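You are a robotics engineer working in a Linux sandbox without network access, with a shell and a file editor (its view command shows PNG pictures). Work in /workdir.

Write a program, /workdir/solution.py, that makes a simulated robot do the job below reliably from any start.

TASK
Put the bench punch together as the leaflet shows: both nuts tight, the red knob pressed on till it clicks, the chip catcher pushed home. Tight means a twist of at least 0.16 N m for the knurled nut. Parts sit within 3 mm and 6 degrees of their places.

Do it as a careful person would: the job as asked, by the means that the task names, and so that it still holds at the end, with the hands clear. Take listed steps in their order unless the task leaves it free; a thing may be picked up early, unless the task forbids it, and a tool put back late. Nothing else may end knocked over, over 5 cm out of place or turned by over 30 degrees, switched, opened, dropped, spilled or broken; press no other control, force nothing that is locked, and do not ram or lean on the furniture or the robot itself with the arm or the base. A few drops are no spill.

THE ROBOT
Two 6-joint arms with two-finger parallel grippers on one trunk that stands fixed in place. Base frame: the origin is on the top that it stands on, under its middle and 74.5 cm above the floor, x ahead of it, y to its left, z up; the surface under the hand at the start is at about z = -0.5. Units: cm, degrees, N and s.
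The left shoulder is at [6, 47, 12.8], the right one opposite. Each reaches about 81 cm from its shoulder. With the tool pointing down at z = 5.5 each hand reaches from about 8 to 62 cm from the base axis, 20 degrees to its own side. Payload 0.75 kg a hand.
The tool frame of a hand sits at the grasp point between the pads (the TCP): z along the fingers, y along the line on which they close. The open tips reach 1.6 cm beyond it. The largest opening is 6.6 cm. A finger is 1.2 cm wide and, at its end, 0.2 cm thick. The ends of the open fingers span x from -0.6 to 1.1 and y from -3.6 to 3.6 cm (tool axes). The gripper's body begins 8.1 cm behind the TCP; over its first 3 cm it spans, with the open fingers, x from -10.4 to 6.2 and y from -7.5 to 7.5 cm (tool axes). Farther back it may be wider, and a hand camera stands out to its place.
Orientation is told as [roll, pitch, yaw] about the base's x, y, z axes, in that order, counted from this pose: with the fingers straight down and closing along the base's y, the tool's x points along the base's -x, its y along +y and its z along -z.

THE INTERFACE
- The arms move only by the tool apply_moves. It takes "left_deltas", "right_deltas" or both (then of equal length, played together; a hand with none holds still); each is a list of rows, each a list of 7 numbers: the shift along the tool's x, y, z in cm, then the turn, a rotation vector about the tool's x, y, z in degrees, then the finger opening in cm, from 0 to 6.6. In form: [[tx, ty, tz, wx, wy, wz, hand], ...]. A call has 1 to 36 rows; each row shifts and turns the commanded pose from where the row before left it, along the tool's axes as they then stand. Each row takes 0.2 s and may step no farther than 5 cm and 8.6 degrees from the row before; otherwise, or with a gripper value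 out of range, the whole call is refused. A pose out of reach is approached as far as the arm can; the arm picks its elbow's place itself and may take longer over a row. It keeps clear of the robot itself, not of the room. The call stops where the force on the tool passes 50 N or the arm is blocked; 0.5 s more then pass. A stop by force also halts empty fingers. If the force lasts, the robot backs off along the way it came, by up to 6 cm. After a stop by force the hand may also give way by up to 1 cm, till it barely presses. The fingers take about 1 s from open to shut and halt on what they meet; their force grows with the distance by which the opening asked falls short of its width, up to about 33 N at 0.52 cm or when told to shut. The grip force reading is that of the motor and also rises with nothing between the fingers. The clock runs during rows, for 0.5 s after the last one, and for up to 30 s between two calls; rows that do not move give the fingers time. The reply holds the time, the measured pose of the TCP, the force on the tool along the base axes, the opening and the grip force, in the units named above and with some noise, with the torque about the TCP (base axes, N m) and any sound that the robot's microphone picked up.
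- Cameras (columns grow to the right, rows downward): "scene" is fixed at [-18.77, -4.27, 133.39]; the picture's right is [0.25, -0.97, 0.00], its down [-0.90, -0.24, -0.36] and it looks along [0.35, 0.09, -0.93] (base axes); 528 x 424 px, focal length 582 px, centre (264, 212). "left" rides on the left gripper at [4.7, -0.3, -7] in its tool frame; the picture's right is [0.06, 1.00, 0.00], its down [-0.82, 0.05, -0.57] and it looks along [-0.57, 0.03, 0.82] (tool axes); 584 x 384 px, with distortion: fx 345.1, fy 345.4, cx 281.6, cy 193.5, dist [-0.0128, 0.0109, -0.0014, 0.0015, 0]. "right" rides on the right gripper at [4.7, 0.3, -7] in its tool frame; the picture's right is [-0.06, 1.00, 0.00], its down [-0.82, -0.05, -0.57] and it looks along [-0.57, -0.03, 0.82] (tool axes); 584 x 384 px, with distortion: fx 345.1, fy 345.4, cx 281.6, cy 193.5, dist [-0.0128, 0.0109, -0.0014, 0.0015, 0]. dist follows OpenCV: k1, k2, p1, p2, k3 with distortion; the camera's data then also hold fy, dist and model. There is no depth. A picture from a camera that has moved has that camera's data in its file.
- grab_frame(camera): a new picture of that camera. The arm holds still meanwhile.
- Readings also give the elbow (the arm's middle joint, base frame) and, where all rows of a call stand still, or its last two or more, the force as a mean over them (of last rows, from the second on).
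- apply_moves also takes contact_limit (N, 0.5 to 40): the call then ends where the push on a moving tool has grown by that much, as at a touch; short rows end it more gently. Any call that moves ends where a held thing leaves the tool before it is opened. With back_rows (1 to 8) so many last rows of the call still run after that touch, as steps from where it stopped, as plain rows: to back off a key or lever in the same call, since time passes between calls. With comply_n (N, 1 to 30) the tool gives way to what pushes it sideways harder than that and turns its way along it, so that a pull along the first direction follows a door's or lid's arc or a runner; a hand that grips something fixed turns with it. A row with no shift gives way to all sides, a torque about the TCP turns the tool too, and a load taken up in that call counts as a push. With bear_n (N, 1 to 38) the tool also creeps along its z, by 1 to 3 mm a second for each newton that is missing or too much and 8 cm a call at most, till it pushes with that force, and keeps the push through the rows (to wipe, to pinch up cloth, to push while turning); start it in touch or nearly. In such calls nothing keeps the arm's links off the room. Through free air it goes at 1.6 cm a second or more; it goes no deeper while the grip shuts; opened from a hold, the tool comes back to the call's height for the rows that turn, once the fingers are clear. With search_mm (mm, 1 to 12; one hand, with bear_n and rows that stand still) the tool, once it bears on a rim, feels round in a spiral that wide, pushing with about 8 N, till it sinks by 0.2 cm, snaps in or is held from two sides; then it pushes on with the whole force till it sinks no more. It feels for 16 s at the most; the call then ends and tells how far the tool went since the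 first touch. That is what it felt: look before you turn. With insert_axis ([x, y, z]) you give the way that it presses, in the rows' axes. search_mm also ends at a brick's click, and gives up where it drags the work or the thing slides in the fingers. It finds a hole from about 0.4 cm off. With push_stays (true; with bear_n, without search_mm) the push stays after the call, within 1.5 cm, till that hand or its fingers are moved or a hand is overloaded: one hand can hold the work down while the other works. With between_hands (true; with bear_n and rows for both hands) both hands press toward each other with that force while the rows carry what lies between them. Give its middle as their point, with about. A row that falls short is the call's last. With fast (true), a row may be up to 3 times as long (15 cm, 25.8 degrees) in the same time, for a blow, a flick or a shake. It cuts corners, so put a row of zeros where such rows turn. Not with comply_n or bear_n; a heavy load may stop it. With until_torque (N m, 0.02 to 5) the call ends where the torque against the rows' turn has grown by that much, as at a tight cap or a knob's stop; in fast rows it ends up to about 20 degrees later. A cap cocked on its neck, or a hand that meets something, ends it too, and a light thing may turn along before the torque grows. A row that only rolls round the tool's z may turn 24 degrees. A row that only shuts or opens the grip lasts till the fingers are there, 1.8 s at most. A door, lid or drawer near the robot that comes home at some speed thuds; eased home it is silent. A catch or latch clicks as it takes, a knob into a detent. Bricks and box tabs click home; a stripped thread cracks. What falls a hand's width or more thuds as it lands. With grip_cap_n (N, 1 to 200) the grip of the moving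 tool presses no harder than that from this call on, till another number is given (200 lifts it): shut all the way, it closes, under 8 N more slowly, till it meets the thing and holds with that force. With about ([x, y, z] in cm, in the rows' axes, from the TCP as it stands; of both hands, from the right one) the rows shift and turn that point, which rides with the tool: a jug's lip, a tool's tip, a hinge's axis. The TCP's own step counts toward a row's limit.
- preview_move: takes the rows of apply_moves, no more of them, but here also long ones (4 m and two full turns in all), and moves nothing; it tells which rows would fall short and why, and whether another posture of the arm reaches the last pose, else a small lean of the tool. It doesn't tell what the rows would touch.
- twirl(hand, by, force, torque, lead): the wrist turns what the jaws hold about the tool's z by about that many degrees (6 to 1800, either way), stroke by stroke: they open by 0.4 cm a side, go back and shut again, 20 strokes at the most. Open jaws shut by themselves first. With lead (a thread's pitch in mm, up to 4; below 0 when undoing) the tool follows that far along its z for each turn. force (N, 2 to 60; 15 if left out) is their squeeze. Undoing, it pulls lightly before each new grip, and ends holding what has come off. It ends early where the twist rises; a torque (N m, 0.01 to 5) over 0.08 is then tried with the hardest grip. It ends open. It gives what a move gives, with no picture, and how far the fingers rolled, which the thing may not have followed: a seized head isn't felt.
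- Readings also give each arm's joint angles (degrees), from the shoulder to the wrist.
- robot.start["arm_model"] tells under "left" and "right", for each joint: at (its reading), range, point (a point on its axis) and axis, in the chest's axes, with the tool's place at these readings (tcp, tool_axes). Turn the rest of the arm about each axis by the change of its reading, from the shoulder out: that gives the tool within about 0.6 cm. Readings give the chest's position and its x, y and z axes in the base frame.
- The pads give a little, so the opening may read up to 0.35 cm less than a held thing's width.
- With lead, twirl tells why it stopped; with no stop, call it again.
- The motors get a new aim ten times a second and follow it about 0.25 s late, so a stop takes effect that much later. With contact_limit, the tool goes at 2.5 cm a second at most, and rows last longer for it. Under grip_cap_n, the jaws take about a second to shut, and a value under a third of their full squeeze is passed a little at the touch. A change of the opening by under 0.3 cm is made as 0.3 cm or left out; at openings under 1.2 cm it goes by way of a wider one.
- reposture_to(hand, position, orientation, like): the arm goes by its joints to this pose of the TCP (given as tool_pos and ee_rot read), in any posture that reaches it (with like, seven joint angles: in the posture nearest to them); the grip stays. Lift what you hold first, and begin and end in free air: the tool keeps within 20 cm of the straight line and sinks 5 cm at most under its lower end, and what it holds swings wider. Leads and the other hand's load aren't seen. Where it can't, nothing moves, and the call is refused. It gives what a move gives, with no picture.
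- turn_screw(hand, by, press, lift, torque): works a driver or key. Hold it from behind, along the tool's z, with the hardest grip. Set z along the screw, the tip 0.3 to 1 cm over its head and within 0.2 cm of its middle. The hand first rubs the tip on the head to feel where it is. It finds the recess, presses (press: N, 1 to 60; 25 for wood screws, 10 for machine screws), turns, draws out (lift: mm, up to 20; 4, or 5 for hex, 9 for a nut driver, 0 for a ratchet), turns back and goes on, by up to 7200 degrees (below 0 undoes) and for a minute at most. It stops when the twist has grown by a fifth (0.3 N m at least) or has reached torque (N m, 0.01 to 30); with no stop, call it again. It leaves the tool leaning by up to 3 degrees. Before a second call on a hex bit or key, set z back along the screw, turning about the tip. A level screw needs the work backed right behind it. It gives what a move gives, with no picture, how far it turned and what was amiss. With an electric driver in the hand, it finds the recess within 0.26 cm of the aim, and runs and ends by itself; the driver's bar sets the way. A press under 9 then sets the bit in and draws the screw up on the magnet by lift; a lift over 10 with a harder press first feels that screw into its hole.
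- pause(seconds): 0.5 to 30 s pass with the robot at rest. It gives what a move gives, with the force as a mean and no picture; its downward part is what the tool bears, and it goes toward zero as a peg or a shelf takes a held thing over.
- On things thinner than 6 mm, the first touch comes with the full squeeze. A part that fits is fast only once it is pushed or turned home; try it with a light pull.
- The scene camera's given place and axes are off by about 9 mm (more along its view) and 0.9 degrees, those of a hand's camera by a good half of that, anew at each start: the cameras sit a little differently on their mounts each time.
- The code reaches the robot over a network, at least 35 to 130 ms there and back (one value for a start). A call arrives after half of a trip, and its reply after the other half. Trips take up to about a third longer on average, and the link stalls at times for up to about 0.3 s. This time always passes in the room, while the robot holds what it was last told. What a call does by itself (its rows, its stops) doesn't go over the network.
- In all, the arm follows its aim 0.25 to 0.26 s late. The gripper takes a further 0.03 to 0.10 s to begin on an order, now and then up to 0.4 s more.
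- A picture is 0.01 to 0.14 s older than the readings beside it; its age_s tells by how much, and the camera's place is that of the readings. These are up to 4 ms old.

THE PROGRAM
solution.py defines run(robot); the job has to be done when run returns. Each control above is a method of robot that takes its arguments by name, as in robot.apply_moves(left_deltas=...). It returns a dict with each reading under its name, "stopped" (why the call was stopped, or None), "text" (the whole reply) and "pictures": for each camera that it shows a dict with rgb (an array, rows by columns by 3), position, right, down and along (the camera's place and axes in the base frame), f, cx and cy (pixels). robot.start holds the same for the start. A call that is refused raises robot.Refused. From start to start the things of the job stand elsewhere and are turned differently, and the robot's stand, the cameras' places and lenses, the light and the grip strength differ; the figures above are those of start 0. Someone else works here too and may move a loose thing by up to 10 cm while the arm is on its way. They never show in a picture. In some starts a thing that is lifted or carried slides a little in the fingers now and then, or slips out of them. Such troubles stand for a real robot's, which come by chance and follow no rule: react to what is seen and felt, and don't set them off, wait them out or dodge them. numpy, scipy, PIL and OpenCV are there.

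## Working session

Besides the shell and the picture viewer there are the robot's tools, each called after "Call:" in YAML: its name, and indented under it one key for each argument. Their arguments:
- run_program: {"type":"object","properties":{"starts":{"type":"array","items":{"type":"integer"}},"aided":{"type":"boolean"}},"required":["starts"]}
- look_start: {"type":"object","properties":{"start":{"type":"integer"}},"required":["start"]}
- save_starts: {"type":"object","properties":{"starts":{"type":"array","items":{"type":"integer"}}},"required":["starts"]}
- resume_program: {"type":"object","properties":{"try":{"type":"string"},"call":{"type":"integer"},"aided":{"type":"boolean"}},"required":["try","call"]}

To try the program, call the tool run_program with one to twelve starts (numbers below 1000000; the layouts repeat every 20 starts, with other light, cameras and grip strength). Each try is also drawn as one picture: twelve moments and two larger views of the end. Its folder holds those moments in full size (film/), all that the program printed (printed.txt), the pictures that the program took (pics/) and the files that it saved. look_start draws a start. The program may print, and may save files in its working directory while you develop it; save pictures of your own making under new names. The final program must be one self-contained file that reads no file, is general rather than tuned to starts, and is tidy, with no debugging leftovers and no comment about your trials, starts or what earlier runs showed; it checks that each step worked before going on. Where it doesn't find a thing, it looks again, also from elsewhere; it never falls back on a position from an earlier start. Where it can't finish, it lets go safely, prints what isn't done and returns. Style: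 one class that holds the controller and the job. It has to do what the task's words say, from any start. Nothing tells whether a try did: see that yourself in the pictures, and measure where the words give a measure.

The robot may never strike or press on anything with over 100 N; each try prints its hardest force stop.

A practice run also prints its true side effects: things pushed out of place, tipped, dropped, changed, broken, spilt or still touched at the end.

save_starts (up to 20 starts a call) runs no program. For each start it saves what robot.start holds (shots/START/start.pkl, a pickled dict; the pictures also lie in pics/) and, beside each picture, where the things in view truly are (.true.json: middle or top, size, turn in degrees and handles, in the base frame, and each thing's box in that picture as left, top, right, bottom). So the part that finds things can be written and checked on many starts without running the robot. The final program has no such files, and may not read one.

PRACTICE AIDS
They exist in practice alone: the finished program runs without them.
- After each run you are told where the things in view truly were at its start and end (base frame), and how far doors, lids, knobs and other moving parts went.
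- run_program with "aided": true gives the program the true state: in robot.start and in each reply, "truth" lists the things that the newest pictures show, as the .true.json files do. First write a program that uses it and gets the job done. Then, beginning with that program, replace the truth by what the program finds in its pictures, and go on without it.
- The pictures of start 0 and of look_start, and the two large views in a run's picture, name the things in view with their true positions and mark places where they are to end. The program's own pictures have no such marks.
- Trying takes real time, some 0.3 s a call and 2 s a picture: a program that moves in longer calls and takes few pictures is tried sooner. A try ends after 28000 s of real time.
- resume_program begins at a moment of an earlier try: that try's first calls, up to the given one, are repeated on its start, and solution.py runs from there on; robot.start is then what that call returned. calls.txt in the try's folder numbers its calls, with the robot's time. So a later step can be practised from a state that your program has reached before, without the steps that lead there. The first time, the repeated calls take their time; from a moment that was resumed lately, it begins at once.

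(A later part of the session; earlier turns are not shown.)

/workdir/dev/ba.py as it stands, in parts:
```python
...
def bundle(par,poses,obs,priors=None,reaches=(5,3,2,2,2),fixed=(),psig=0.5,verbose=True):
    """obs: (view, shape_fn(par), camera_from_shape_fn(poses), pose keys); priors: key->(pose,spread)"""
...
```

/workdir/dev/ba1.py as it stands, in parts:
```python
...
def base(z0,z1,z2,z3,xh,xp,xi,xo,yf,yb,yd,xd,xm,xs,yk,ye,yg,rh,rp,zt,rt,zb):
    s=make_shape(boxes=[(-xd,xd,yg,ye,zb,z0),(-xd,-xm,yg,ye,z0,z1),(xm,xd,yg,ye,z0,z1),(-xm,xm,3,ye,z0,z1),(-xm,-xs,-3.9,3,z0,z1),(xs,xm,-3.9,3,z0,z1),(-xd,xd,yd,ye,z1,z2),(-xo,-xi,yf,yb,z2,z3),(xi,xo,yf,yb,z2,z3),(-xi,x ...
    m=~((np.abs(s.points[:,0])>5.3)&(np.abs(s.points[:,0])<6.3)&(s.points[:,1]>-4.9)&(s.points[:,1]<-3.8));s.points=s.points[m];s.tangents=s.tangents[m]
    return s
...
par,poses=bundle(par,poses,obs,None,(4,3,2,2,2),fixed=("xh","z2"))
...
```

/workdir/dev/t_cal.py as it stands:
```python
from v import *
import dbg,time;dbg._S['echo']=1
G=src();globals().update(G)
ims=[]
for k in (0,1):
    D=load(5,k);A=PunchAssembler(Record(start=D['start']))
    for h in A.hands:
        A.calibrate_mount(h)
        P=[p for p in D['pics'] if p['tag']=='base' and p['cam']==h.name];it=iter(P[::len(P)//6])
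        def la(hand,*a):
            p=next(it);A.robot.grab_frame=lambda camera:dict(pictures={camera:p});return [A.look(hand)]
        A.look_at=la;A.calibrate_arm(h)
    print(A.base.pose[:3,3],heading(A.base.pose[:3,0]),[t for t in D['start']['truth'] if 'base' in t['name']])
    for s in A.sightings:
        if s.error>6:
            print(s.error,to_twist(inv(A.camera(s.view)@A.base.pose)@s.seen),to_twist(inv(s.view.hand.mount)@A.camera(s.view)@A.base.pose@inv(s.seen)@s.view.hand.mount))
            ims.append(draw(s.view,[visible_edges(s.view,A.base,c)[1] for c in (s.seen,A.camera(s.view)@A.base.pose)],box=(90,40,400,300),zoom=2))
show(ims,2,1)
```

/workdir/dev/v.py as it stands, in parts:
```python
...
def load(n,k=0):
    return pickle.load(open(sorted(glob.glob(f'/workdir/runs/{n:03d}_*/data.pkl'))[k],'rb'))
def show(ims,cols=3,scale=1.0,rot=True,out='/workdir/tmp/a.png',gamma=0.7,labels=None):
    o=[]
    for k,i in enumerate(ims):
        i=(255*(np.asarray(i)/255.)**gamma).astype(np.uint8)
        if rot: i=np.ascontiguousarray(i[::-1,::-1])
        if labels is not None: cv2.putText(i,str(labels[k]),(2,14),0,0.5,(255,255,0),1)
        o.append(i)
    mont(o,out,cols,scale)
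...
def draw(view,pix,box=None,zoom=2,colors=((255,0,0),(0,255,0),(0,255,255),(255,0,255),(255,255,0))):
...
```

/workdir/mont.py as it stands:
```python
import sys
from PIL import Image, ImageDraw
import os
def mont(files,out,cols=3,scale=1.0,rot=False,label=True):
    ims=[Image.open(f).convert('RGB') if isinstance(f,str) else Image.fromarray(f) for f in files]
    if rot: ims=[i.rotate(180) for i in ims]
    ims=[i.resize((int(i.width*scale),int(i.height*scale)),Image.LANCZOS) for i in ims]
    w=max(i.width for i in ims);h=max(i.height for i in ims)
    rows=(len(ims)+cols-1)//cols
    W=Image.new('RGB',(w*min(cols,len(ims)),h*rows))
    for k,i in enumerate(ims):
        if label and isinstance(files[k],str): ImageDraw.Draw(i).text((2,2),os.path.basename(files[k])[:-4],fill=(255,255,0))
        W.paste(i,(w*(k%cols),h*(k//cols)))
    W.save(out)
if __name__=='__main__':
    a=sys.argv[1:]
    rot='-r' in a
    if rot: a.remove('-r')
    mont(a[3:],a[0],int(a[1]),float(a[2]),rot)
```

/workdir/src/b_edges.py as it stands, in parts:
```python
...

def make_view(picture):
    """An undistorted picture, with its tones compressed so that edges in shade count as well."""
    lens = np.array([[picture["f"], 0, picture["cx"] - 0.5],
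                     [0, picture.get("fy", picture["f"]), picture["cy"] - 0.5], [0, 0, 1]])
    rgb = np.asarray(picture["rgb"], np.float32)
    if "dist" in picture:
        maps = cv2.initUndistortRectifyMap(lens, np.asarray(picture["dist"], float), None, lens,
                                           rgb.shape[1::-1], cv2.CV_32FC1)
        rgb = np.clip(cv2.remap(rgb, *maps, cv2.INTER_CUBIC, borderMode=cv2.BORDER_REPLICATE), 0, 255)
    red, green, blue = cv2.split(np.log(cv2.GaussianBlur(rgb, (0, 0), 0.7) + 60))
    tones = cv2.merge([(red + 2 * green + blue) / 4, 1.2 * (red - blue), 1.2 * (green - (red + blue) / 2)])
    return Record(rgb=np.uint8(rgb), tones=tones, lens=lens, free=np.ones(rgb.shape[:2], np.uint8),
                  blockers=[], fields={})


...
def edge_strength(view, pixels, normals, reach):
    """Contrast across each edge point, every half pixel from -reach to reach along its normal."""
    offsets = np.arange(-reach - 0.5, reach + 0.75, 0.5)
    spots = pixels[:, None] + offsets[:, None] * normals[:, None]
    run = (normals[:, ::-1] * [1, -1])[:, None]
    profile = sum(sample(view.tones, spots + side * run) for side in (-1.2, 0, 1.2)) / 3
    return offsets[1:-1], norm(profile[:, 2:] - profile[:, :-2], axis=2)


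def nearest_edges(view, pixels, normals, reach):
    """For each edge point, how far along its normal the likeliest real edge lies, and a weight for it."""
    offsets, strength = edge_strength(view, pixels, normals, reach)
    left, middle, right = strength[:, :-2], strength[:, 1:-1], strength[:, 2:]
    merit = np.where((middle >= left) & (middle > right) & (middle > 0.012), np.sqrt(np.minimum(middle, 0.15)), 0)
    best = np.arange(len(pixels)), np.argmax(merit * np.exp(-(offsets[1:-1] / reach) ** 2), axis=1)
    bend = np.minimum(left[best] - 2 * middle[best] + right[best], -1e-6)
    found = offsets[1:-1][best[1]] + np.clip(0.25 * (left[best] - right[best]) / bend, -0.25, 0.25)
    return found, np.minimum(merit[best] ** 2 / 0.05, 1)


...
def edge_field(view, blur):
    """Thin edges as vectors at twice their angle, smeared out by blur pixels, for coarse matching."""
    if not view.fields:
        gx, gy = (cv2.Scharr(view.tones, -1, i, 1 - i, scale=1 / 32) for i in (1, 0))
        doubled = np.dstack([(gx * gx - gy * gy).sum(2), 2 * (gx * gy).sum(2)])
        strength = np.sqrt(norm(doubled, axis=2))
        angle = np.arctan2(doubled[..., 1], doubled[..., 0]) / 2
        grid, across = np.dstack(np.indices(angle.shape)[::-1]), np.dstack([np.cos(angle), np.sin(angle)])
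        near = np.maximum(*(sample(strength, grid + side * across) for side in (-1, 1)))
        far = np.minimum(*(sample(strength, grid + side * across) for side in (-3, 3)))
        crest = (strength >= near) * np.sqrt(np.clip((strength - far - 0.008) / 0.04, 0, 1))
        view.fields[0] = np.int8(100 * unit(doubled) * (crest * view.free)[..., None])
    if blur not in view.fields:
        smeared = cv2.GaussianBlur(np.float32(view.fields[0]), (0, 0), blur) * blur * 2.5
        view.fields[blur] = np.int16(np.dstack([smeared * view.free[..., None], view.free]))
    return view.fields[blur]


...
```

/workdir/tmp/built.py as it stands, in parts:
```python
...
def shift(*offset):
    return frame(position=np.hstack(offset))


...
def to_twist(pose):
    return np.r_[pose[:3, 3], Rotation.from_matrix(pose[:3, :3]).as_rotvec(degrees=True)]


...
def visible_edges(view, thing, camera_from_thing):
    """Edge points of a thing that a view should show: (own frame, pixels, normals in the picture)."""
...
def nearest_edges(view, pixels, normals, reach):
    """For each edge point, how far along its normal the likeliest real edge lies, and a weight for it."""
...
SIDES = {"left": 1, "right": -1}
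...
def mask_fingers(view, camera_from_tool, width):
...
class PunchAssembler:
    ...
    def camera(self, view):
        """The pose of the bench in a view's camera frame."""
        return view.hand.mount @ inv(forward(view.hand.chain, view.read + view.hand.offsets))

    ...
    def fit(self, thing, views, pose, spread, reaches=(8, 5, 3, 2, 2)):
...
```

View /workdir/tmp/a.png

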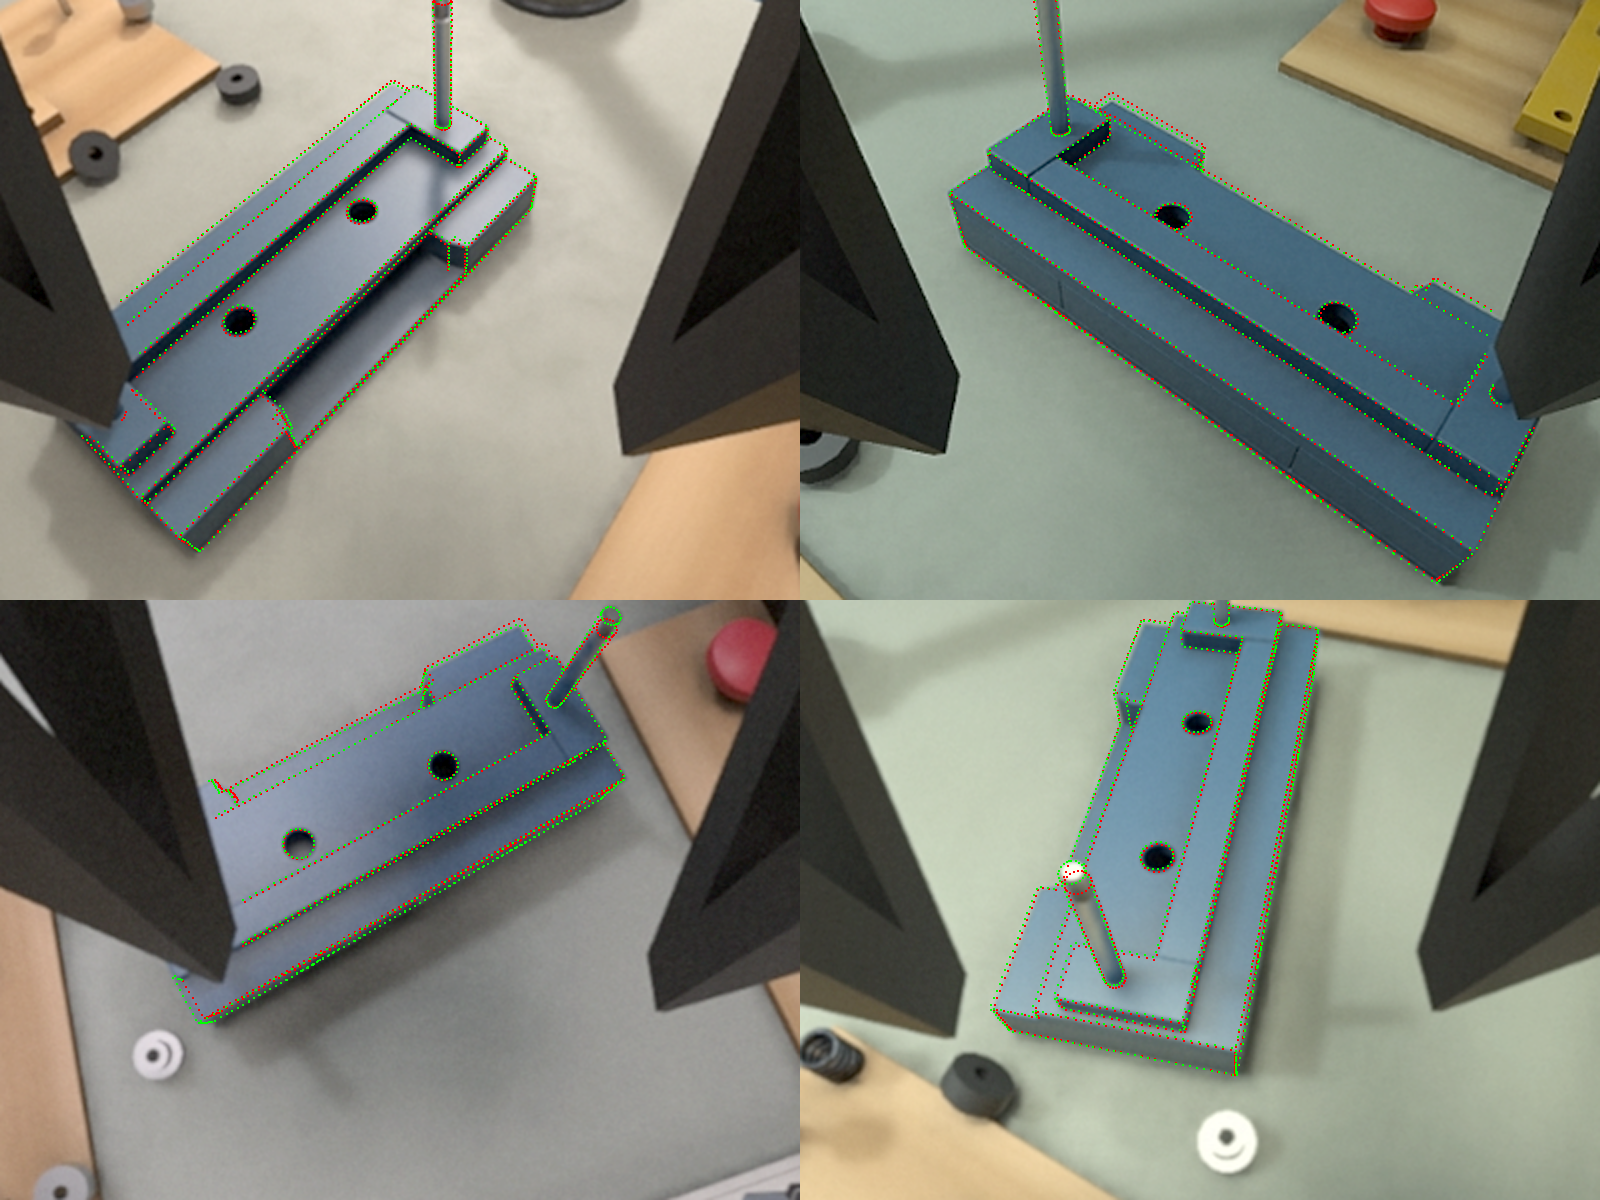

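```bash
cd /workdir/dev && python3 - <<'EOF'
s=open('t_cal.py').read()
s=s.replace("            ims.append(","""            for g in (A.base.pose,inv(A.camera(s.view))@s.seen):
              for R in ((2,),(5,),(5,3),(5,3,2,2)):
                f=A.fit(A.base,[s.view],g,[1.5]*3+[4]*3,R);print('    ',R,round(f.share,2),to_twist(inv(A.base.pose)@f.pose))
            ims.append(""")
open('t_cal2.py','w').write(s)
EOF
python3 t_cal2.py | grep -v sight
```

```text
   0     0    2 calibrated left [0.00 0.21 0.01 -0.80 -1.31 -1.37] -0.80 [1.23 8.12 0.84 1.61 1.49 0.91]
   0     0    3 calibrated right [-0.10 0.44 -0.24 -1.01 0.57 1.97] -0.97 [1.56 8.09 1.32 1.45 1.29 0.92 1.95 1.59 2.13 1.76 10.60 3.52]
[31.436  4.881 -0.966] 178.04559561138365 [{'name': 'bench punch base', 'centre': [31.2, 5.2, 5.4], 'size': [23.6, 10.0, 11.9], 'yaw': 178.0, 'tilt': 0, 'foot_top_z': [-0.5, 11.4]}]
8.090447620712926 [ 0.017  0.151 -0.201  1.532 -1.646 -0.789] [-0.861 -0.176 -0.803  0.236  2.274 -0.673]
     (2,) 0.83 [ 0.076  0.155 -0.263  0.946 -1.428 -0.701]
     (5,) 0.85 [ 0.019  0.108 -0.202  0.815 -1.29  -0.665]
     (5, 3) 0.82 [ 0.023  0.14  -0.228  1.183 -1.5   -0.774]
     (5, 3, 2, 2) 0.79 [ 0.017  0.15  -0.203  1.517 -1.636 -0.783]
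     (2,) 0.78 [ 0.008  0.151 -0.187  1.644 -1.636 -0.767]
     (5,) 0.84 [ 0.013  0.119 -0.207  0.994 -1.235 -0.642]
     (5, 3) 0.82 [ 0.027  0.143 -0.234  1.169 -1.5   -0.774]
     (5, 3, 2, 2) 0.79 [ 0.032  0.161 -0.222  1.527 -1.681 -0.805]
10.596112693751026 [ 0.023 -0.195 -0.081 -1.862 -1.372  0.704] [-0.669  0.159 -0.597 -0.122  2.365  0.485]
     (2,) 0.77 [ 0.037 -0.187 -0.133 -1.431 -1.541  0.923]
     (5,) 0.77 [ 0.045 -0.174 -0.139 -1.234 -1.599  0.943]
     (5, 3) 0.76 [ 0.036 -0.193 -0.115 -1.602 -1.68   0.915]
     (5, 3, 2, 2) 0.76 [ 0.023 -0.195 -0.08  -1.864 -1.365  0.701]
     (2,) 0.76 [ 0.02  -0.193 -0.073 -1.892 -1.301  0.668]
     (5,) 0.77 [ 0.039 -0.175 -0.121 -1.368 -1.638  0.928]
     (5, 3) 0.76 [ 0.036 -0.193 -0.113 -1.624 -1.698  0.913]
     (5, 3, 2, 2) 0.76 [ 0.023 -0.194 -0.077 -1.886 -1.372  0.703]
   0     0    5 calibrated left [-0.00 -0.15 0.01 1.89 0.56 3.26] -0.19 [1.44 1.26 18.63 1.64 1.10 1.02]
   0     0    6 calibrated right [0.66 0.40 -0.80 -0.80 -0.04 -1.14] -0.23 [1.86 0.94 18.66 2.04 0.95 1.02 2.10 7.98 1.46 2.14 3.20 3.03]
[28.348  2.626 -0.231] -76.34711827225023 [{'name': 'bench punch base', 'centre': [28.4, 2.4, 5.8], 'size': [23.6, 10.0, 11.9], 'yaw': -77.0, 'tilt': 0, 'foot_top_z': [-0.2, 11.8]}]
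18.65845476968091 [-0.266 -0.295 -0.517 -2.928  3.548 -0.273] [-1.095 -0.714 -1.605 -0.801  4.345 -1.308]
     (2,) 0.61 [-0.006  0.016  0.06  -0.216  0.18   0.048]
     (5,) 0.57 [-0.069 -0.122 -0.09  -1.287  0.116  0.352]
     (5, 3) 0.57 [-0.136 -0.178 -0.222 -2.102  1.057  0.366]
     (5, 3, 2, 2) 0.65 [-0.252 -0.291 -0.489 -3.078  3.351 -0.21 ]
     (2,) 0.65 [-0.273 -0.296 -0.524 -2.946  3.649 -0.283]
     (5,) 0.62 [-0.28  -0.292 -0.558 -2.567  3.091 -0.305]
     (5, 3) 0.62 [-0.286 -0.297 -0.563 -2.594  3.084 -0.31 ]
     (5, 3, 2, 2) 0.65 [-0.275 -0.298 -0.535 -2.915  3.654 -0.291]
7.981567881842189 [-0.152 -0.074 -0.276 -0.959  0.938 -0.065] [-0.219  0.227 -0.626  0.679  1.158  0.031]
     (2,) 0.68 [-0.13  -0.059 -0.234 -0.601  0.665 -0.011]
     (5,) 0.68 [-0.123 -0.049 -0.228 -0.64   0.646 -0.025]
     (5, 3) 0.69 [-0.139 -0.061 -0.251 -0.817  0.796 -0.039]
     (5, 3, 2, 2) 0.69 [-0.151 -0.072 -0.274 -0.935  0.917 -0.058]
     (2,) 0.69 [-0.151 -0.073 -0.276 -0.923  0.936 -0.075]
     (5,) 0.68 [-0.141 -0.06  -0.253 -0.818  0.844 -0.064]
     (5, 3) 0.69 [-0.145 -0.066 -0.262 -0.867  0.866 -0.051]
     (5, 3, 2, 2) 0.69 [-0.15  -0.073 -0.274 -0.91   0.939 -0.059]
```

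```bash
cd /workdir/dev && python3 - <<'EOF'
s=open('t_cal.py').read()
a=s.index("            ims.append(")
s=s[:a]+"""            for c in (s.seen,A.camera(s.view)@A.base.pose):
                P,px,n=visible_edges(s.view,A.base,c);g,w=nearest_edges(s.view,px,n,5)
                print(np.histogram(g[w>.5],np.arange(-5.25,5.5,.5))[0],(w>.5).mean())
                if k==0: ims.append(draw(s.view,[px,(px+n*g[:,None])[w>.5]],box=(90,40,400,300),zoom=2))
show(ims,2,1)
"""
open('t_cal2.py','w').write(s)
EOF
python3 t_cal2.py | grep -v sight
```

```text
   0     0    2 calibrated left [0.00 0.21 0.01 -0.80 -1.31 -1.37] -0.80 [1.23 8.12 0.84 1.61 1.49 0.91]
   0     0    4 calibrated right [-0.10 0.44 -0.24 -1.01 0.57 1.97] -0.97 [1.56 8.09 1.32 1.45 1.29 0.92 1.95 1.59 2.13 1.76 10.60 3.52]
[31.436  4.881 -0.966] 178.04559561138365 [{'name': 'bench punch base', 'centre': [31.2, 5.2, 5.4], 'size': [23.6, 10.0, 11.9], 'yaw': 178.0, 'tilt': 0, 'foot_top_z': [-0.5, 11.4]}]
8.090447620712926 [ 0.017  0.151 -0.201  1.532 -1.646 -0.789] [-0.861 -0.176 -0.803  0.236  2.274 -0.673]
[  0   0   1   0   3   3   8  21  75 246 210 178  64  44   1   3   0   0   2   0   0] 0.9296536796536796
[  0   0   1   2   5   5  10  42  74 169 164  92 244  29   5   0   1   2   1   0   0] 0.9296703296703297
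10.596112693751026 [ 0.023 -0.195 -0.081 -1.862 -1.372  0.704] [-0.669  0.159 -0.597 -0.122  2.365  0.485]
[  0   1   8  14   4  12  41  20  41 125 364  78  40  26  10   5   1   1   2   0   0] 0.9463007159904535
[  0   0   1   1   2   2  12  25 172 194 123  55 180  15   3   3   1   1   0   0   0] 0.9495192307692307
   0     0    6 calibrated left [-0.00 -0.15 0.01 1.89 0.56 3.26] -0.19 [1.44 1.26 18.63 1.64 1.10 1.02]
   0     0    7 calibrated right [0.66 0.40 -0.80 -0.80 -0.04 -1.14] -0.23 [1.86 0.94 18.66 2.04 0.95 1.02 2.10 7.98 1.46 2.14 3.20 3.03]
[28.348  2.626 -0.231] -76.34711827225023 [{'name': 'bench punch base', 'centre': [28.4, 2.4, 5.8], 'size': [23.6, 10.0, 11.9], 'yaw': -77.0, 'tilt': 0, 'foot_top_z': [-0.2, 11.8]}]
18.65845476968091 [-0.266 -0.295 -0.517 -2.928  3.548 -0.273] [-1.095 -0.714 -1.605 -0.801  4.345 -1.308]
[  0   0   0   3   8  19  12  65  73  68 297  76  48  35  22   3   5   5   3   2   0] 0.9029126213592233
[  0   0   0   0   1   2   9  14  58 139 163  61  66  50  96  78   6   1   1   2   0] 0.91320293398533
7.981567881842189 [-0.152 -0.074 -0.276 -0.959  0.938 -0.065] [-0.219  0.227 -0.626  0.679  1.158  0.031]
[  0   0   7   2   7  12  37  61  77 192 316 134  69  50  18   6   4   3   3   2   0] 0.9398496240601504
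[  0   1   3   3   3  17  42  88 115 163 152 169 166  39  12  12   2   2   4   5   0] 0.9441816461684012
```

View /workdir/tmp/a.png

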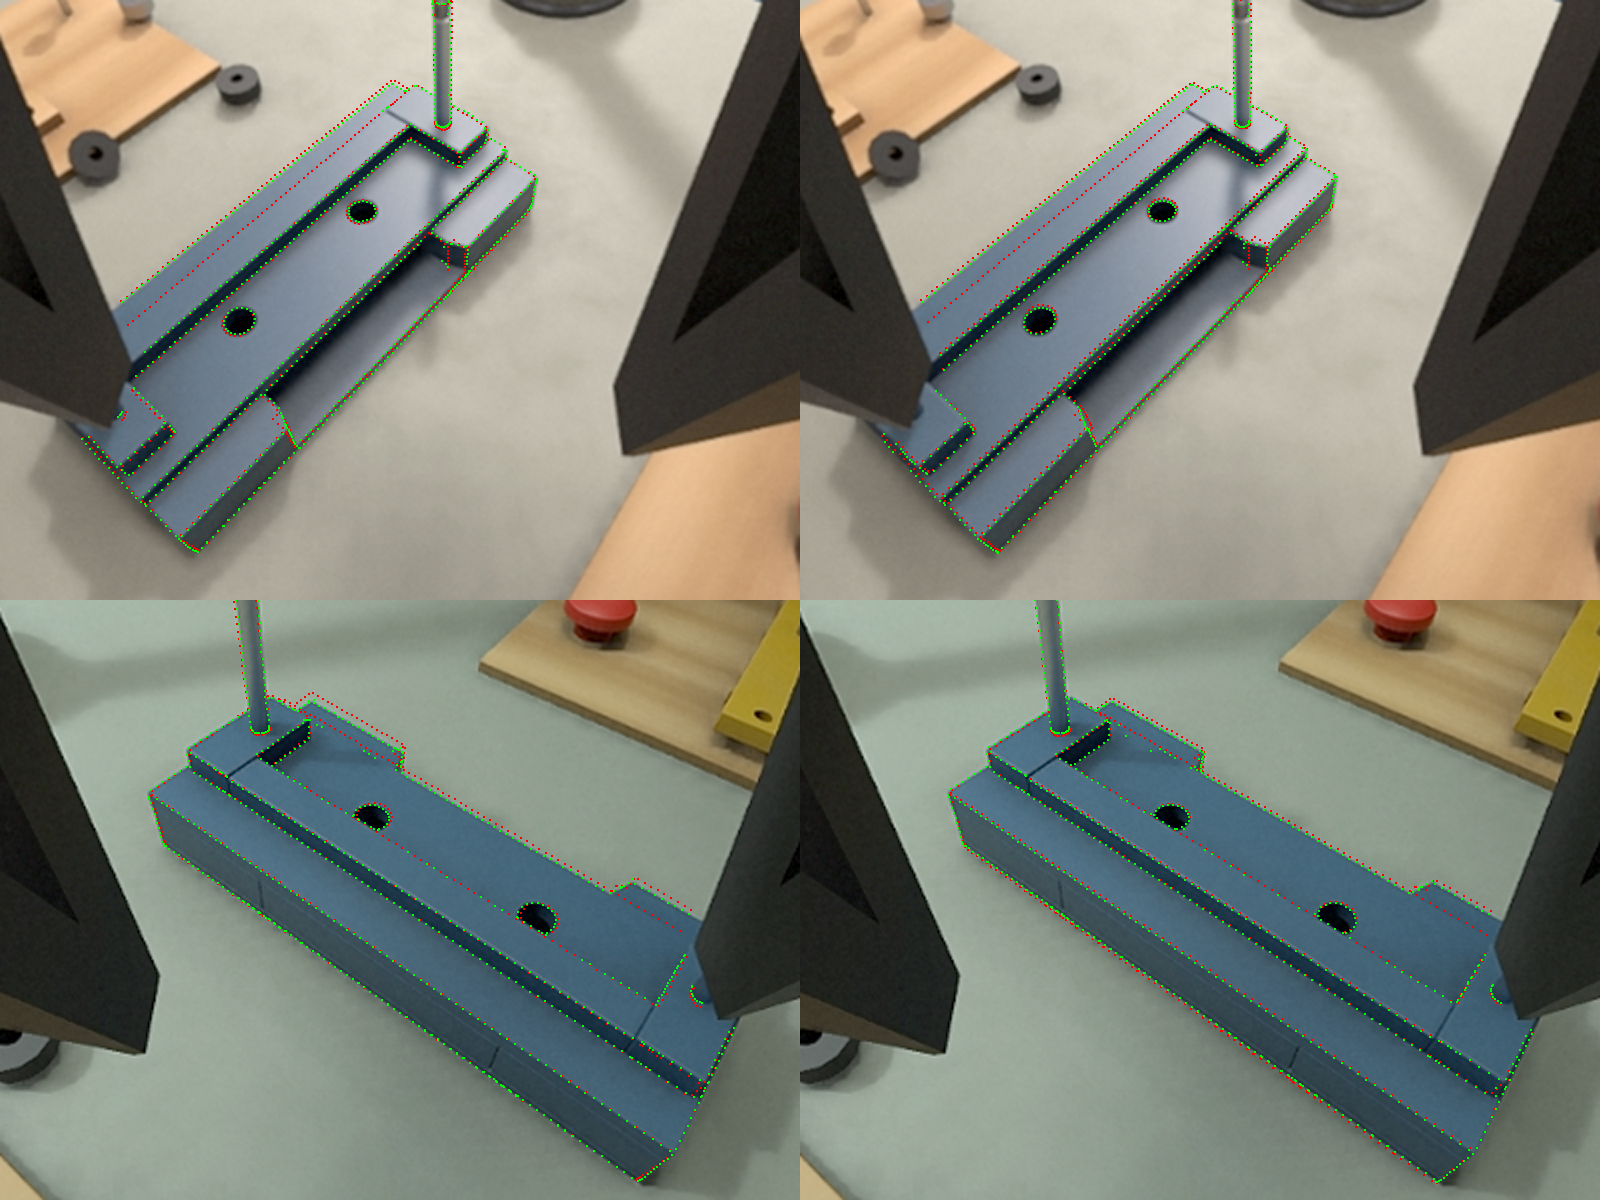

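```bash
cd /workdir/dev && cat ba.py ba0.py ba1.py meas.py
```

```text
from v import *
globals().update(src('a','b','c'))
import scipy.sparse as sp
def raw_outline(shape,eye):
    g=outline.__globals__;hb=g['hidden_by'];g['hidden_by']=lambda s,p,e,m:np.zeros(len(p),bool)
    try: return outline(shape,eye)
    finally: g['hidden_by']=hb
def bundle(par,poses,obs,priors=None,reaches=(5,3,2,2,2),fixed=(),psig=0.5,verbose=True):
    """obs: (view, shape_fn(par), camera_from_shape_fn(poses), pose keys); priors: key->(pose,spread)"""
    names=[k for k in par if k not in fixed];keys=list(poses);p0=dict(par);N=len(names)+6*len(keys)
    for reach in reaches:
        cache={};rows=[]
        for V,fn,cf,ks in obs:
            if fn not in cache: cache[fn]=[fn(**par)]+[fn(**{**par,k:par[k]+1e-6}) for k in names]
            S=cache[fn];C=cf(poses);eye=inv(C)[:3,3]
            pts,tan=raw_outline(S[0],eye);loc=apply(C,pts)
            m=~hidden_by(S[0],pts,eye,-.015)&in_sight(V,loc)
            if not m.any(): continue
            px=project(V,loc[m]);n=unit(project(V,loc[m]+.01*tan[m]@C[:3,:3].T)-px)[:,::-1]*[-1,1]
            gap,w=nearest_edges(V,px,n,reach);J=np.zeros((len(px),N))
            for i,s in enumerate(S[1:]):
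                q=raw_outline(s,eye)[0]
                if len(q)==len(pts): J[:,i]=((project(V,apply(C,q[m]))-px)*n).sum(1)/1e-6
            for k in ks:
                for a in range(6):
                    C2=cf({**poses,k:poses[k]@from_twist(np.eye(6)[a]*1e-5)})
                    J[:,len(names)+6*keys.index(k)+a]=((project(V,apply(C2,pts[m]))-px)*n).sum(1)/1e-5
            rows.append((sp.csr_matrix(J),gap,w))
        J=sp.vstack([r[0] for r in rows]).tocsr();gap=np.hstack([r[1] for r in rows]);w=np.hstack([r[2] for r in rows])
        st=np.r_[np.ones(len(names))/psig**2,np.ones(6*len(keys))*1e-2];off=np.r_[[par[k]-p0[k] for k in names],np.zeros(6*len(keys))]
        for k,(P,s) in (priors or {}).items():
            i=len(names)+6*keys.index(k);st[i:i+6]=1/np.array(s,float)**2;off[i:i+6]=to_twist(inv(P)@poses[k])
        x=np.zeros(N)
        for sc in np.maximum(np.array([1,.5,.3,.2,.2])*reach,.5):
            t=w/(1+((gap-J@x)/sc)**2)**2/max(1,reach/3)**2
            H=(J.T@J.multiply(t[:,None])).toarray()+np.diag(st);x=np.linalg.solve(H,J.T@(t*gap)-st*off)
        par={**par,**{k:par[k]+x[i] for i,k in enumerate(names)}}
        poses={k:poses[k]@from_twist(x[len(names)+6*i:][:6]) for i,k in enumerate(keys)}
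    e=(gap-J@x)[w>.5]
    if verbose: print('mad',np.median(np.abs(e)).round(3),'in',(np.abs(e)<1).mean().round(2),', '.join(f'{k}={v:.3f}' for k,v in par.items()))
    return par,poses
from v import *
from scipy.optimize import least_squares
D=load(3);P=D['pics']
names=dict(z1=2.6,z2=3.4,z3=4.6,yh=0,xh=4,xp=10,xi=9,xo=11.5,yf=-2,yb=3,yd=-3,xd=11.6,xm=6,xs=5.5,ys=-4)
obs={0:((0,0),{'-11.8,5,z1':(239,104),'11.8,-5,z1':(612,391),'-xh,yh,z2':(343,219),'xh,yh,z2':(487,258),'-xi,yb,z3':(264,141),'-xi,yf,z3':(239,226),'-xo,yb,z3':(224,129),'-xo,yf,z3':(196,213),'-xd,yd,z2':(193,234),'xd,yd,z2':(627,354),'-xm,-5,z1':(288,297),'-xs,ys,z1':(301,288)}),
7:((759,499),{'-11.8,5,z1':(1136,618),'-11.8,-5,z1':(1017,656),'11.8,-5,z1':(1133,967),'11.8,5,z1':(1302,883),'-xh,yh,z2':(1112,702),'xh,yh,z2':(1160,797),'-xo,yf,z3':(1052,630),'-xi,yf,z3':(1060,648),'-xi,yb,z3':(1124,631),'-xo,yb,z3':(1114,614),'xi,yf,z3':(1168,883),'xo,yf,z3':(1188,926),'xo,yb,z3':(1272,887),'-xd,yd,z2':(1040,645),'xd,yd,z2':(1168,943),'-xp,yh,11.9':(1071,537),'xp,yh,11.9':(1240,824)}),
9:((0,998),{'-11.8,5,z1':(467,1063),'-11.8,-5,z1':(315,1054),'11.8,-5,z1':(271,1420),'11.8,5,z1':(433,1441),'-xh,yh,z2':(377,1174),'xh,yh,z2':(363,1302),'-xo,yf,z3':(356,1049),'-xi,yf,z3':(353,1086),'-xi,yb,z3':(434,1092),'-xo,yb,z3':(436,1054),'xi,yf,z3':(319,1387),'xo,yf,z3':(314,1429),'xo,yb,z3':(401,1439),'xi,yb,z3':(403,1396),'-xd,yd,z2':(341,1051),'xd,yd,z2':(300,1424),'xp,yh,11.9':(332,1464),'-xm,-5,z1':(305,1141),'-xs,ys,z1':(318,1150),'xm,-5,z1':(282,1329),'xs,ys,z1':(294,1322)})}
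B=T(Rot.from_euler('z',178,degrees=True).as_matrix(),[31.2,5.2,-0.53])
def dT(v): return T(Rot.from_rotvec(v[3:]).as_matrix(),v[:3])
def res(x):
    g=dict(zip(names,x));o=[]
    for j,(k,(org,pts)) in enumerate(obs.items()):
        p=P[k];C=np.linalg.inv(camT(p)@dT(x[len(names)+6*j:][:6]))@B
        X=np.array([eval(e,{},g) for e in pts]);uv=np.array([583.5,383.5])-(np.array(list(pts.values()))+.5-org)/1.3
        Y=X@C[:3,:3].T+C[:3,3]
        o.append((Y[:,:2]/Y[:,2:]*p['f']+[p['cx'],p['cy']]-uv).ravel())
    return np.concatenate(o)
r=least_squares(res,np.r_[list(names.values()),np.zeros(18)])
print({k:round(float(v),2) for k,v in zip(names,r.x)},r.fun.std())
print(r.x[len(names):].reshape(3,6)*[1,1,1,57,57,57])
from ba import *
mounts=pickle.load(open('../tmp/mounts.pkl','rb'))
par=dict(z0=.6,z1=2.8,z2=3.6,z3=4.6,xh=4,xp=10.2,xi=9.15,xo=11.45,yf=-1.96,yb=2.96,yd=-3.0,xd=11.8,xm=6,xs=5.6,yk=1.33,ye=5,yg=-5,rh=.72,rp=.39,zt=11.9,rt=.33,zb=0)
def base(z0,z1,z2,z3,xh,xp,xi,xo,yf,yb,yd,xd,xm,xs,yk,ye,yg,rh,rp,zt,rt,zb):
    s=make_shape(boxes=[(-xd,xd,yg,ye,zb,z0),(-xd,-xm,yg,ye,z0,z1),(xm,xd,yg,ye,z0,z1),(-xm,xm,3,ye,z0,z1),(-xm,-xs,-3.9,3,z0,z1),(xs,xm,-3.9,3,z0,z1),(-xd,xd,yd,ye,z1,z2),(-xo,-xi,yf,yb,z2,z3),(xi,xo,yf,yb,z2,z3),(-xi,xi,yk,yb,z2,z3)],rods=[(-xp,0,rp,z3,zt),(xp,0,rp,z3,zt)],rings=[(-xh,0,rh,z2),(xh,0,rh,z2),(xp,0,rt,zt+.08),(-xp,0,rt,zt+.08)])
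    m=~((np.abs(s.points[:,0])>5.3)&(np.abs(s.points[:,0])<6.3)&(s.points[:,1]>-4.9)&(s.points[:,1]<-3.8));s.points=s.points[m];s.tangents=s.tangents[m]
    return s
th=Record(shape=base(**par))
obs=[];poses={};meta={}
for k in (0,1):
  D=load(5,k);bt=[t for t in D['start']['truth'] if 'base' in t['name']][0]
  B=shift(*bt['centre'][:2],bt['centre'][2]-5.97)@turn(EZ,bt['yaw'])
  for i,p in enumerate(D['pics']):
    if p['tag'] in('fing','grip'): continue
    h=p['cam'];V=make_view(p);M=mounts[2*k,h];mask_fingers(V,M,6.6)
    C=M@inv(pose(p['r'],h))@B
    S=th.shape;pts,tan=outline(S,inv(C)[:3,3])
    Cs=np.concatenate([shifts(span(2.5,.3),span(2.5,.3),span(1,1))@about(C[:3,3],turn(EZ,a))@C for a in span(4,2)])
    a,n=match_poses(V,pts[::5],tan[::5],Cs,2.5);V.fields={}
    r=fit_pose(Cs[a.argmax()],[(V,th,np.eye(4),np.eye(4))],[2,2,2,4,4,4],(12,8,5,3,2,2))
    pass
    if r.share<.45: continue
    del V.rgb
    poses[k,i]=r.pose;obs.append((V,base,lambda P,key=(k,i):P[key],[(k,i)]));meta[k,i]=dict(h=h,r=p['r'],tag=p['tag'],cmd=p['cmd'],B=B,M=M,k=k,camT=camT(p))
print()
par,poses=bundle(par,poses,obs,None,(4,3,2,2,2),fixed=("xh","z2"))
for k in poses: meta[k]['C']=poses[k]
pickle.dump(meta,open('../tmp/basefit.pkl','wb'))
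from cal0 import *
P=load(3)['pics'];P5=[p for p in load(5)['pics'] if p['tag']=='base']
ims=[]
def meas(name,fn,par,insts,fixed=(),reaches=(8,6,4,3,2,2,2),showi=(0,),box=170,so=[.3,.3,.15,1,1,1]):
    obs=[];poses={};pri={}
    for j,(X,pics) in enumerate(insts):
        poses['o',j]=X;pri['o',j]=(X,so)
        for i,p in enumerate(pics):
            V=cview(p);poses[j,i]=np.eye(4);pri[j,i]=(np.eye(4),[.02,.02,.01,.05,.05,.05])
            obs.append((V,fn,lambda Q,j=j,i=i,V=V:Q[j,i]@V.cw@Q['o',j],[(j,i),('o',j)]))
    print(name,end=': ')
    _,poses=bundle(par,poses,obs,pri,reaches[:3],fixed=tuple(par),verbose=False)
    par,poses=bundle(par,poses,obs,pri,reaches[1:],fixed=fixed,psig=.15)
    print('    ',[to_twist(inv(pri['o',j][0])@poses['o',j]).round(2) for j in range(len(insts))])
    for i in showi:
        V,_,cf,_=obs[i];px=visible_edges(V,Record(shape=fn(**par)),cf(poses))[1];c=(px.min(0)+px.max(0))/2;b=int(np.ptp(px,axis=0).max()*1.15)
        ims.append(draw(V,[px],(c[0]-b/2,c[1]-b/2,b,b),390/b))
Z=-.53;O=lambda x,y,z,a=0:shift(x,y,Z+z)@turn(EZ,a)
meas('bush',lambda rs,rf,rh,z1,z2:make_shape(rods=[(0,0,rs,0,z1),(0,0,rf,z1,z2)],rings=[(0,0,rh,z2)],spacing=.1),dict(rs=.68,rf=1.1,rh=.32,z1=.7,z2=1.7),[(O(22,-19.5,.8),P[34:36]+P[42:44]),(O(35,-19,.82),P[36:39]+[P[42]])],fixed=('z2',),showi=(4,),reaches=(5,4,3,2,2,2),so=[.3,.3,.1,4,4,1])
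meas('pin',lambda rs,rf,rh,z1,z2,z3:make_shape(rods=[(0,0,rs,0,z1),(0,0,rf,z1,z2)],rings=[(0,0,rh,z3)],spacing=.1),dict(rs=.3,rf=.85,rh=.75,z1=3.6,z2=4.6,z3=4.7),[(O(24.7,-24.1,.8),P[42:44]+[P[34]]),(O(40.6,-20.7,.8),P[36:40])],fixed=('z3',),reaches=(5,4,3,2,2,2))
meas('spring',lambda r,ri,z0,z:make_shape(rods=[(0,0,r,z0,z)],rings=[(0,0,ri,z)],spacing=.1),dict(r=.85,ri=.62,z0=0,z=2.4),[(O(41.4,-25.4,.8),P[38:40]),(O(43.8,-9.1,0),P[40:42])],showi=(3,),reaches=(5,4,3,2,2,2))
meas('nut',lambda r,ri,z:make_shape(rods=[(0,0,r,0,z)],rings=[(0,0,ri,z)],spacing=.1),dict(r=1.33,ri=.41,z=1.4),[(O(22.7,-9.1,0),P[44:46]+[P[19],P[9],P[15]])],reaches=(5,4,3,2,2,2))
meas('knob',lambda r,ri,z1,z2:make_shape(rods=[(0,0,ri,0,z1),(0,0,r,z1,z2)],spacing=.1),dict(r=2.2,ri=1.1,z1=1.5,z2=2.2),[(O(26.6,29.7,.8),P[20:23])])
meas('guide',lambda l,w,h,xp,rp,xb,rb,ri,hb:make_shape(boxes=[(-l,l,-w,w,0,h)],rods=[(s*xb,0,rb,h,hb) for s in(-1,1)],rings=[(s*xp,0,rp,h) for s in(-1,1)]+[(s*xb,0,ri,hb) for s in(-1,1)]),dict(l=11.4,w=1.8,h=1.4,xp=10.22,rp=.47,xb=4,rb=.47,ri=.33,hb=1.8),[(O(45.5,35.6,1.8,-88),P[22:26]+[P[28]])],showi=(3,),reaches=(5,4,3,2,2,2))
meas('bar',lambda l,w,h,xp,rp,rb,hb:make_shape(boxes=[(-l,l,-w,w,0,h)],rods=[(0,0,rb,h,hb)],rings=[(s*xp,0,rp,h) for s in(-1,1)]),dict(l=11.4,w=2,h=1.2,xp=10.22,rp=.47,rb=.42,hb=2.1),[(O(37.9,35.2,1.8,-88),P[20:29])],showi=(8,),reaches=(5,4,3,2,2,2))
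def catcher(w,yb,yf,t,h,f,hw,hy,h0,h1): return make_shape(boxes=[(-w,w,yf,yb,0,f),(-w,-w+t,yf,yb,0,h),(w-t,w,yf,yb,0,h),(-w,w,yf,yf+t,0,h),(-w,w,yb-t,yb,0,h),(-hw,hw,hy,yf,h0,h1)])
meas('catcher',catcher,dict(w=5.45,yb=4.45,yf=-2.2,t=.2,h=1.8,f=.2,hw=1.2,hy=-4.45,h0=.1,h1=1.6),[(O(26.9,46.1,.8,-37),P[26:29])],fixed=('yb','h'),showi=(1,))
def pboard(w,l,h,x,y1,a1,h1,r1,y2,r2,h2,y3,a3,h3,r3): return make_shape(boxes=[(-w,w,-l,l,0,h)]+[(s*x-a,s*x+a,y-a,y+a,h,t) for s in(-1,1) for y,a,t in((y1,a1,h1),(y3,a3,h3))],rods=[(s*x,y2,r2,h,h2) for s in(-1,1)],rings=[(s*x,y,r,t) for s in(-1,1) for y,r,t in((y1,r1,h1),(y3,r3,h3))])
meas('pboard',pboard,dict(w=8.5,l=13.5,h=.8,x=3.55,y1=-2.45,a1=1.6,h1=1.7,r1=.78,y2=3.55,r2=.4,h2=1.8,y3=9.6,a3=1.4,h3=3.6,r3=.38),[(O(35.2,-20.6,0,-92),P[34:48])],fixed=('h',),showi=(8,))
def bboard(w,l,h,x,a,y0,y1,y2,y3,h1): return make_shape(boxes=[(-w,w,-l,l,0,h)]+[(s*x-a,s*x+a,u,v,h,h1) for s in(-1,1) for u,v in((y0,y1),(y2,y3))])
meas('bboard',bboard,dict(w=12.5,l=13.5,h=.8,x=6.5,a=.4,y0=0,y1=4.6,y2=7.6,y3=12,h1=1.8),[(O(35.7,35.1,0,-88),P[20:29])],fixed=('h',),showi=(2,))
meas('leaflet',lambda w,l:make_shape(boxes=[(-w,w,0,l,-.3,0)],spacing=.6),dict(w=21,l=29.7),[(O(62.3,17.1,0.15,-92)@shift(0,-9.65,0)@turn(EX,62),P5+P[20:26])],reaches=(20,14,8,5,3,2,2),so=[1,1,1,8,1,1],showi=(44,))
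V=cview(P[20]);ims.append(draw(V,[],(250,110,130,130),3))
show(ims,4)
```

```bash
cd /workdir && python3 - <<'EOF'
p='src/b_edges.py';s=open(p).read()
s=s.replace('''    """An undistorted picture, with its tones compressed so that edges in shade count as well."""''','''    """An undistorted picture, with its tones split into brightness and two colour differences."""''')
s=s.replace("cv2.split(np.log(cv2.GaussianBlur(rgb, (0, 0), 0.7) + 60))","cv2.split(cv2.GaussianBlur(255 * (rgb / 255) ** GAMMA, (0, 0), 0.7) + 60)")
s=s.replace('''    """Contrast across each edge point, every half pixel from -reach to reach along its normal."""''','''    """Change of tone and brightness at each edge point, every half pixel from -reach to reach along its normal."""''')
s=s.replace("return offsets[1:-1], norm(profile[:, 2:] - profile[:, :-2], axis=2)","return offsets[1:-1], norm(profile[:, 2:] - profile[:, :-2], axis=2), profile[:, 2:-2, 0]")
s=s.replace("offsets, strength = edge_strength","offsets, strength, brightness = edge_strength")
s=s.replace("    merit = np.where((middle >= left) & (middle > right) & (middle > 0.012), np.sqrt(np.minimum(middle, 0.15)), 0)","    contrast = np.minimum(middle / brightness, 0.15)\n    merit = np.where((middle >= left) & (middle > right) & (contrast > 0.012), np.sqrt(contrast), 0)")
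s=s.replace("strength = np.sqrt(norm(doubled, axis=2))","strength = np.sqrt(norm(doubled, axis=2)) / view.tones[..., 0]")
s=s.replace("def make_view(","GAMMA=1\ndef make_view(")
open(p,'w').write(s)
EOF
cd dev && sed -i "s/src('a','b','c')/src()/" ba.py && cat > ba2.py <<'EOF'
from ba import *
mounts=pickle.load(open('../tmp/mounts.pkl','rb'));meta=pickle.load(open('../tmp/basefit.pkl','rb'))
par0=dict(z0=.4,z1=2.72,z2=3.5,z3=4.54,xh=4,xp=10.2,xi=9.15,xo=11.45,yf=-1.96,yb=2.96,yd=-3.0,xd=11.8,xm=6,xs=5.6,yk=1.33,ye=5,yg=-5,rh=.72,rp=.39,zt=11.85,rt=.33,zb=0)
exec(open('ba1.py').read().split('th=Record')[0].split('\n',3)[3])
P={(k,i):p for k in(0,1) for i,p in enumerate(load(5,k)['pics']) if (k,i) in meta and p['tag']=='base'}
for g in (.6,1,1.5,2.2):
  make_view.__globals__['GAMMA']=g;print('gamma',g)
  for kk in(0,1):
   for h in SIDES:
    obs=[];poses={}
    for key,p in P.items():
        if key[0]!=kk or p['cam']!=h: continue
        V=make_view(p);mask_fingers(V,meta[key]['M'],6.6);poses[key]=meta[key]['C']@shift(0,0,.1);obs.append((V,base,lambda P,key=key:P[key],[key]))
    bundle(par0,poses,obs,None,(4,3,2,2,2),fixed=("xh","z2"))
EOF
python3 ba2.py | sed 's/\([0-9]\.[0-9][0-9]\)[0-9],/\1/g'
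```

```text
gamma 0.6
mad 0.209 in 0.94 z0=0.71 z1=2.69 z2=3.50 z3=4.51 xh=4.00 xp=10.20 xi=9.15 xo=11.55 yf=-1.93 yb=2.96 yd=-3.00 xd=11.78 xm=6.03 xs=5.62 yk=1.34 ye=4.98 yg=-4.97 rh=0.71 rp=0.37 zt=11.96 rt=0.29 zb=0.307
mad 0.146 in 0.96 z0=0.63 z1=2.62 z2=3.50 z3=4.56 xh=4.00 xp=10.20 xi=9.15 xo=11.54 yf=-1.98 yb=2.97 yd=-2.97 xd=11.79 xm=6.04 xs=5.65 yk=1.36 ye=5.00 yg=-4.98 rh=0.74 rp=0.38 zt=11.96 rt=0.29 zb=0.352
mad 0.27 in 0.92 z0=0.64 z1=2.66 z2=3.50 z3=4.55 xh=4.00 xp=10.20 xi=9.14 xo=11.49 yf=-1.96 yb=2.94 yd=-2.99 xd=11.76 xm=6.02 xs=5.65 yk=1.29 ye=4.97 yg=-4.99 rh=0.69 rp=0.36 zt=11.89 rt=0.30 zb=0.443
mad 0.286 in 0.92 z0=0.51 z1=2.64 z2=3.50 z3=4.56 xh=4.00 xp=10.20 xi=9.14 xo=11.48 yf=-1.96 yb=2.93 yd=-2.99 xd=11.78 xm=6.03 xs=5.61 yk=1.30 ye=4.97 yg=-5.00 rh=0.68 rp=0.36 zt=11.90 rt=0.30 zb=0.462
gamma 1
mad 0.176 in 0.94 z0=0.72 z1=2.70 z2=3.50 z3=4.55 xh=4.00 xp=10.19 xi=9.14 xo=11.54 yf=-1.93 yb=2.96 yd=-2.99 xd=11.78 xm=6.03 xs=5.62 yk=1.34 ye=4.98 yg=-4.96 rh=0.73 rp=0.37 zt=11.97 rt=0.29 zb=0.289
mad 0.142 in 0.96 z0=0.63 z1=2.62 z2=3.50 z3=4.57 xh=4.00 xp=10.20 xi=9.14 xo=11.54 yf=-1.98 yb=2.97 yd=-2.97 xd=11.79 xm=6.03 xs=5.65 yk=1.36 ye=5.00 yg=-4.99 rh=0.74 rp=0.38 zt=11.96 rt=0.29 zb=0.339
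mad 0.241 in 0.92 z0=0.64 z1=2.66 z2=3.50 z3=4.57 xh=4.00 xp=10.20 xi=9.14 xo=11.50 yf=-1.96 yb=2.94 yd=-2.99 xd=11.77 xm=6.03 xs=5.64 yk=1.30 ye=4.98 yg=-5.00 rh=0.71 rp=0.37 zt=11.92 rt=0.30 zb=0.431
mad 0.248 in 0.92 z0=0.56 z1=2.64 z2=3.50 z3=4.57 xh=4.00 xp=10.20 xi=9.15 xo=11.50 yf=-1.96 yb=2.93 yd=-2.99 xd=11.79 xm=6.04 xs=5.62 yk=1.31 ye=4.98 yg=-5.00 rh=0.71 rp=0.37 zt=11.93 rt=0.29 zb=0.426
gamma 1.5
mad 0.156 in 0.93 z0=0.71 z1=2.70 z2=3.50 z3=4.57 xh=4.00 xp=10.19 xi=9.14 xo=11.54 yf=-1.93 yb=2.97 yd=-2.98 xd=11.79 xm=6.00 xs=5.62 yk=1.34 ye=4.99 yg=-4.96 rh=0.74 rp=0.38 zt=11.98 rt=0.29 zb=0.255
mad 0.14 in 0.95 z0=0.64 z1=2.62 z2=3.50 z3=4.58 xh=4.00 xp=10.20 xi=9.14 xo=11.54 yf=-1.98 yb=2.97 yd=-2.98 xd=11.80 xm=6.03 xs=5.66 yk=1.36 ye=5.00 yg=-4.99 rh=0.75 rp=0.39 zt=11.97 rt=0.28 zb=0.321
mad 0.219 in 0.92 z0=0.63 z1=2.65 z2=3.50 z3=4.58 xh=4.00 xp=10.20 xi=9.14 xo=11.51 yf=-1.96 yb=2.94 yd=-2.98 xd=11.78 xm=6.04 xs=5.64 yk=1.30 ye=4.99 yg=-5.00 rh=0.74 rp=0.38 zt=11.93 rt=0.29 zb=0.393
mad 0.211 in 0.92 z0=0.58 z1=2.65 z2=3.50 z3=4.58 xh=4.00 xp=10.20 xi=9.15 xo=11.52 yf=-1.97 yb=2.93 yd=-2.98 xd=11.79 xm=6.05 xs=5.63 yk=1.31 ye=4.99 yg=-5.00 rh=0.73 rp=0.38 zt=11.94 rt=0.29 zb=0.393
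gamma 2.2
mad 0.17 in 0.93 z0=0.71 z1=2.69 z2=3.50 z3=4.59 xh=4.00 xp=10.19 xi=9.14 xo=11.54 yf=-1.93 yb=2.97 yd=-2.97 xd=11.80 xm=5.98 xs=5.64 yk=1.35 ye=5.01 yg=-4.94 rh=0.76 rp=0.39 zt=11.99 rt=0.29 zb=0.205
mad 0.141 in 0.95 z0=0.64 z1=2.62 z2=3.50 z3=4.58 xh=4.00 xp=10.20 xi=9.14 xo=11.54 yf=-1.98 yb=2.97 yd=-2.98 xd=11.80 xm=6.03 xs=5.66 yk=1.37 ye=4.99 yg=-5.00 rh=0.76 rp=0.39 zt=11.97 rt=0.28 zb=0.303
mad 0.222 in 0.91 z0=0.66 z1=2.66 z2=3.50 z3=4.59 xh=4.00 xp=10.20 xi=9.15 xo=11.52 yf=-1.96 yb=2.93 yd=-2.97 xd=11.79 xm=6.05 xs=5.63 yk=1.31 ye=4.99 yg=-5.00 rh=0.76 rp=0.39 zt=11.95 rt=0.29 zb=0.358
mad 0.208 in 0.92 z0=0.55 z1=2.65 z2=3.50 z3=4.59 xh=4.00 xp=10.20 xi=9.15 xo=11.53 yf=-1.97 yb=2.92 yd=-2.98 xd=11.80 xm=6.05 xs=5.64 yk=1.31 ye=4.99 yg=-5.01 rh=0.76 rp=0.39 zt=11.96 rt=0.28 zb=0.359
```

```bash
cd /workdir/dev && python3 -c "
from v import *
import PIL.Image as I
a=np.array(I.open('../runs/003_start0/pics/013_left.png').convert('RGB'))[::-1,::-1]
P=[p for p in load(5,0)['pics'] if p['tag']=='base' and p['cam']=='right']
b=P[::len(P)//6][4]['rgb'][::-1,::-1]
c=np.array(I.open('../runs/003_start0/pics/046_left.png').convert('RGB'))[::-1,::-1]
show([a[140:310,60:290],a[140:310,290:520],b[60:230,150:380],c[170:340,40:270]],2,3.4,rot=False,gamma=.55)"
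```

```text
(no output)
```

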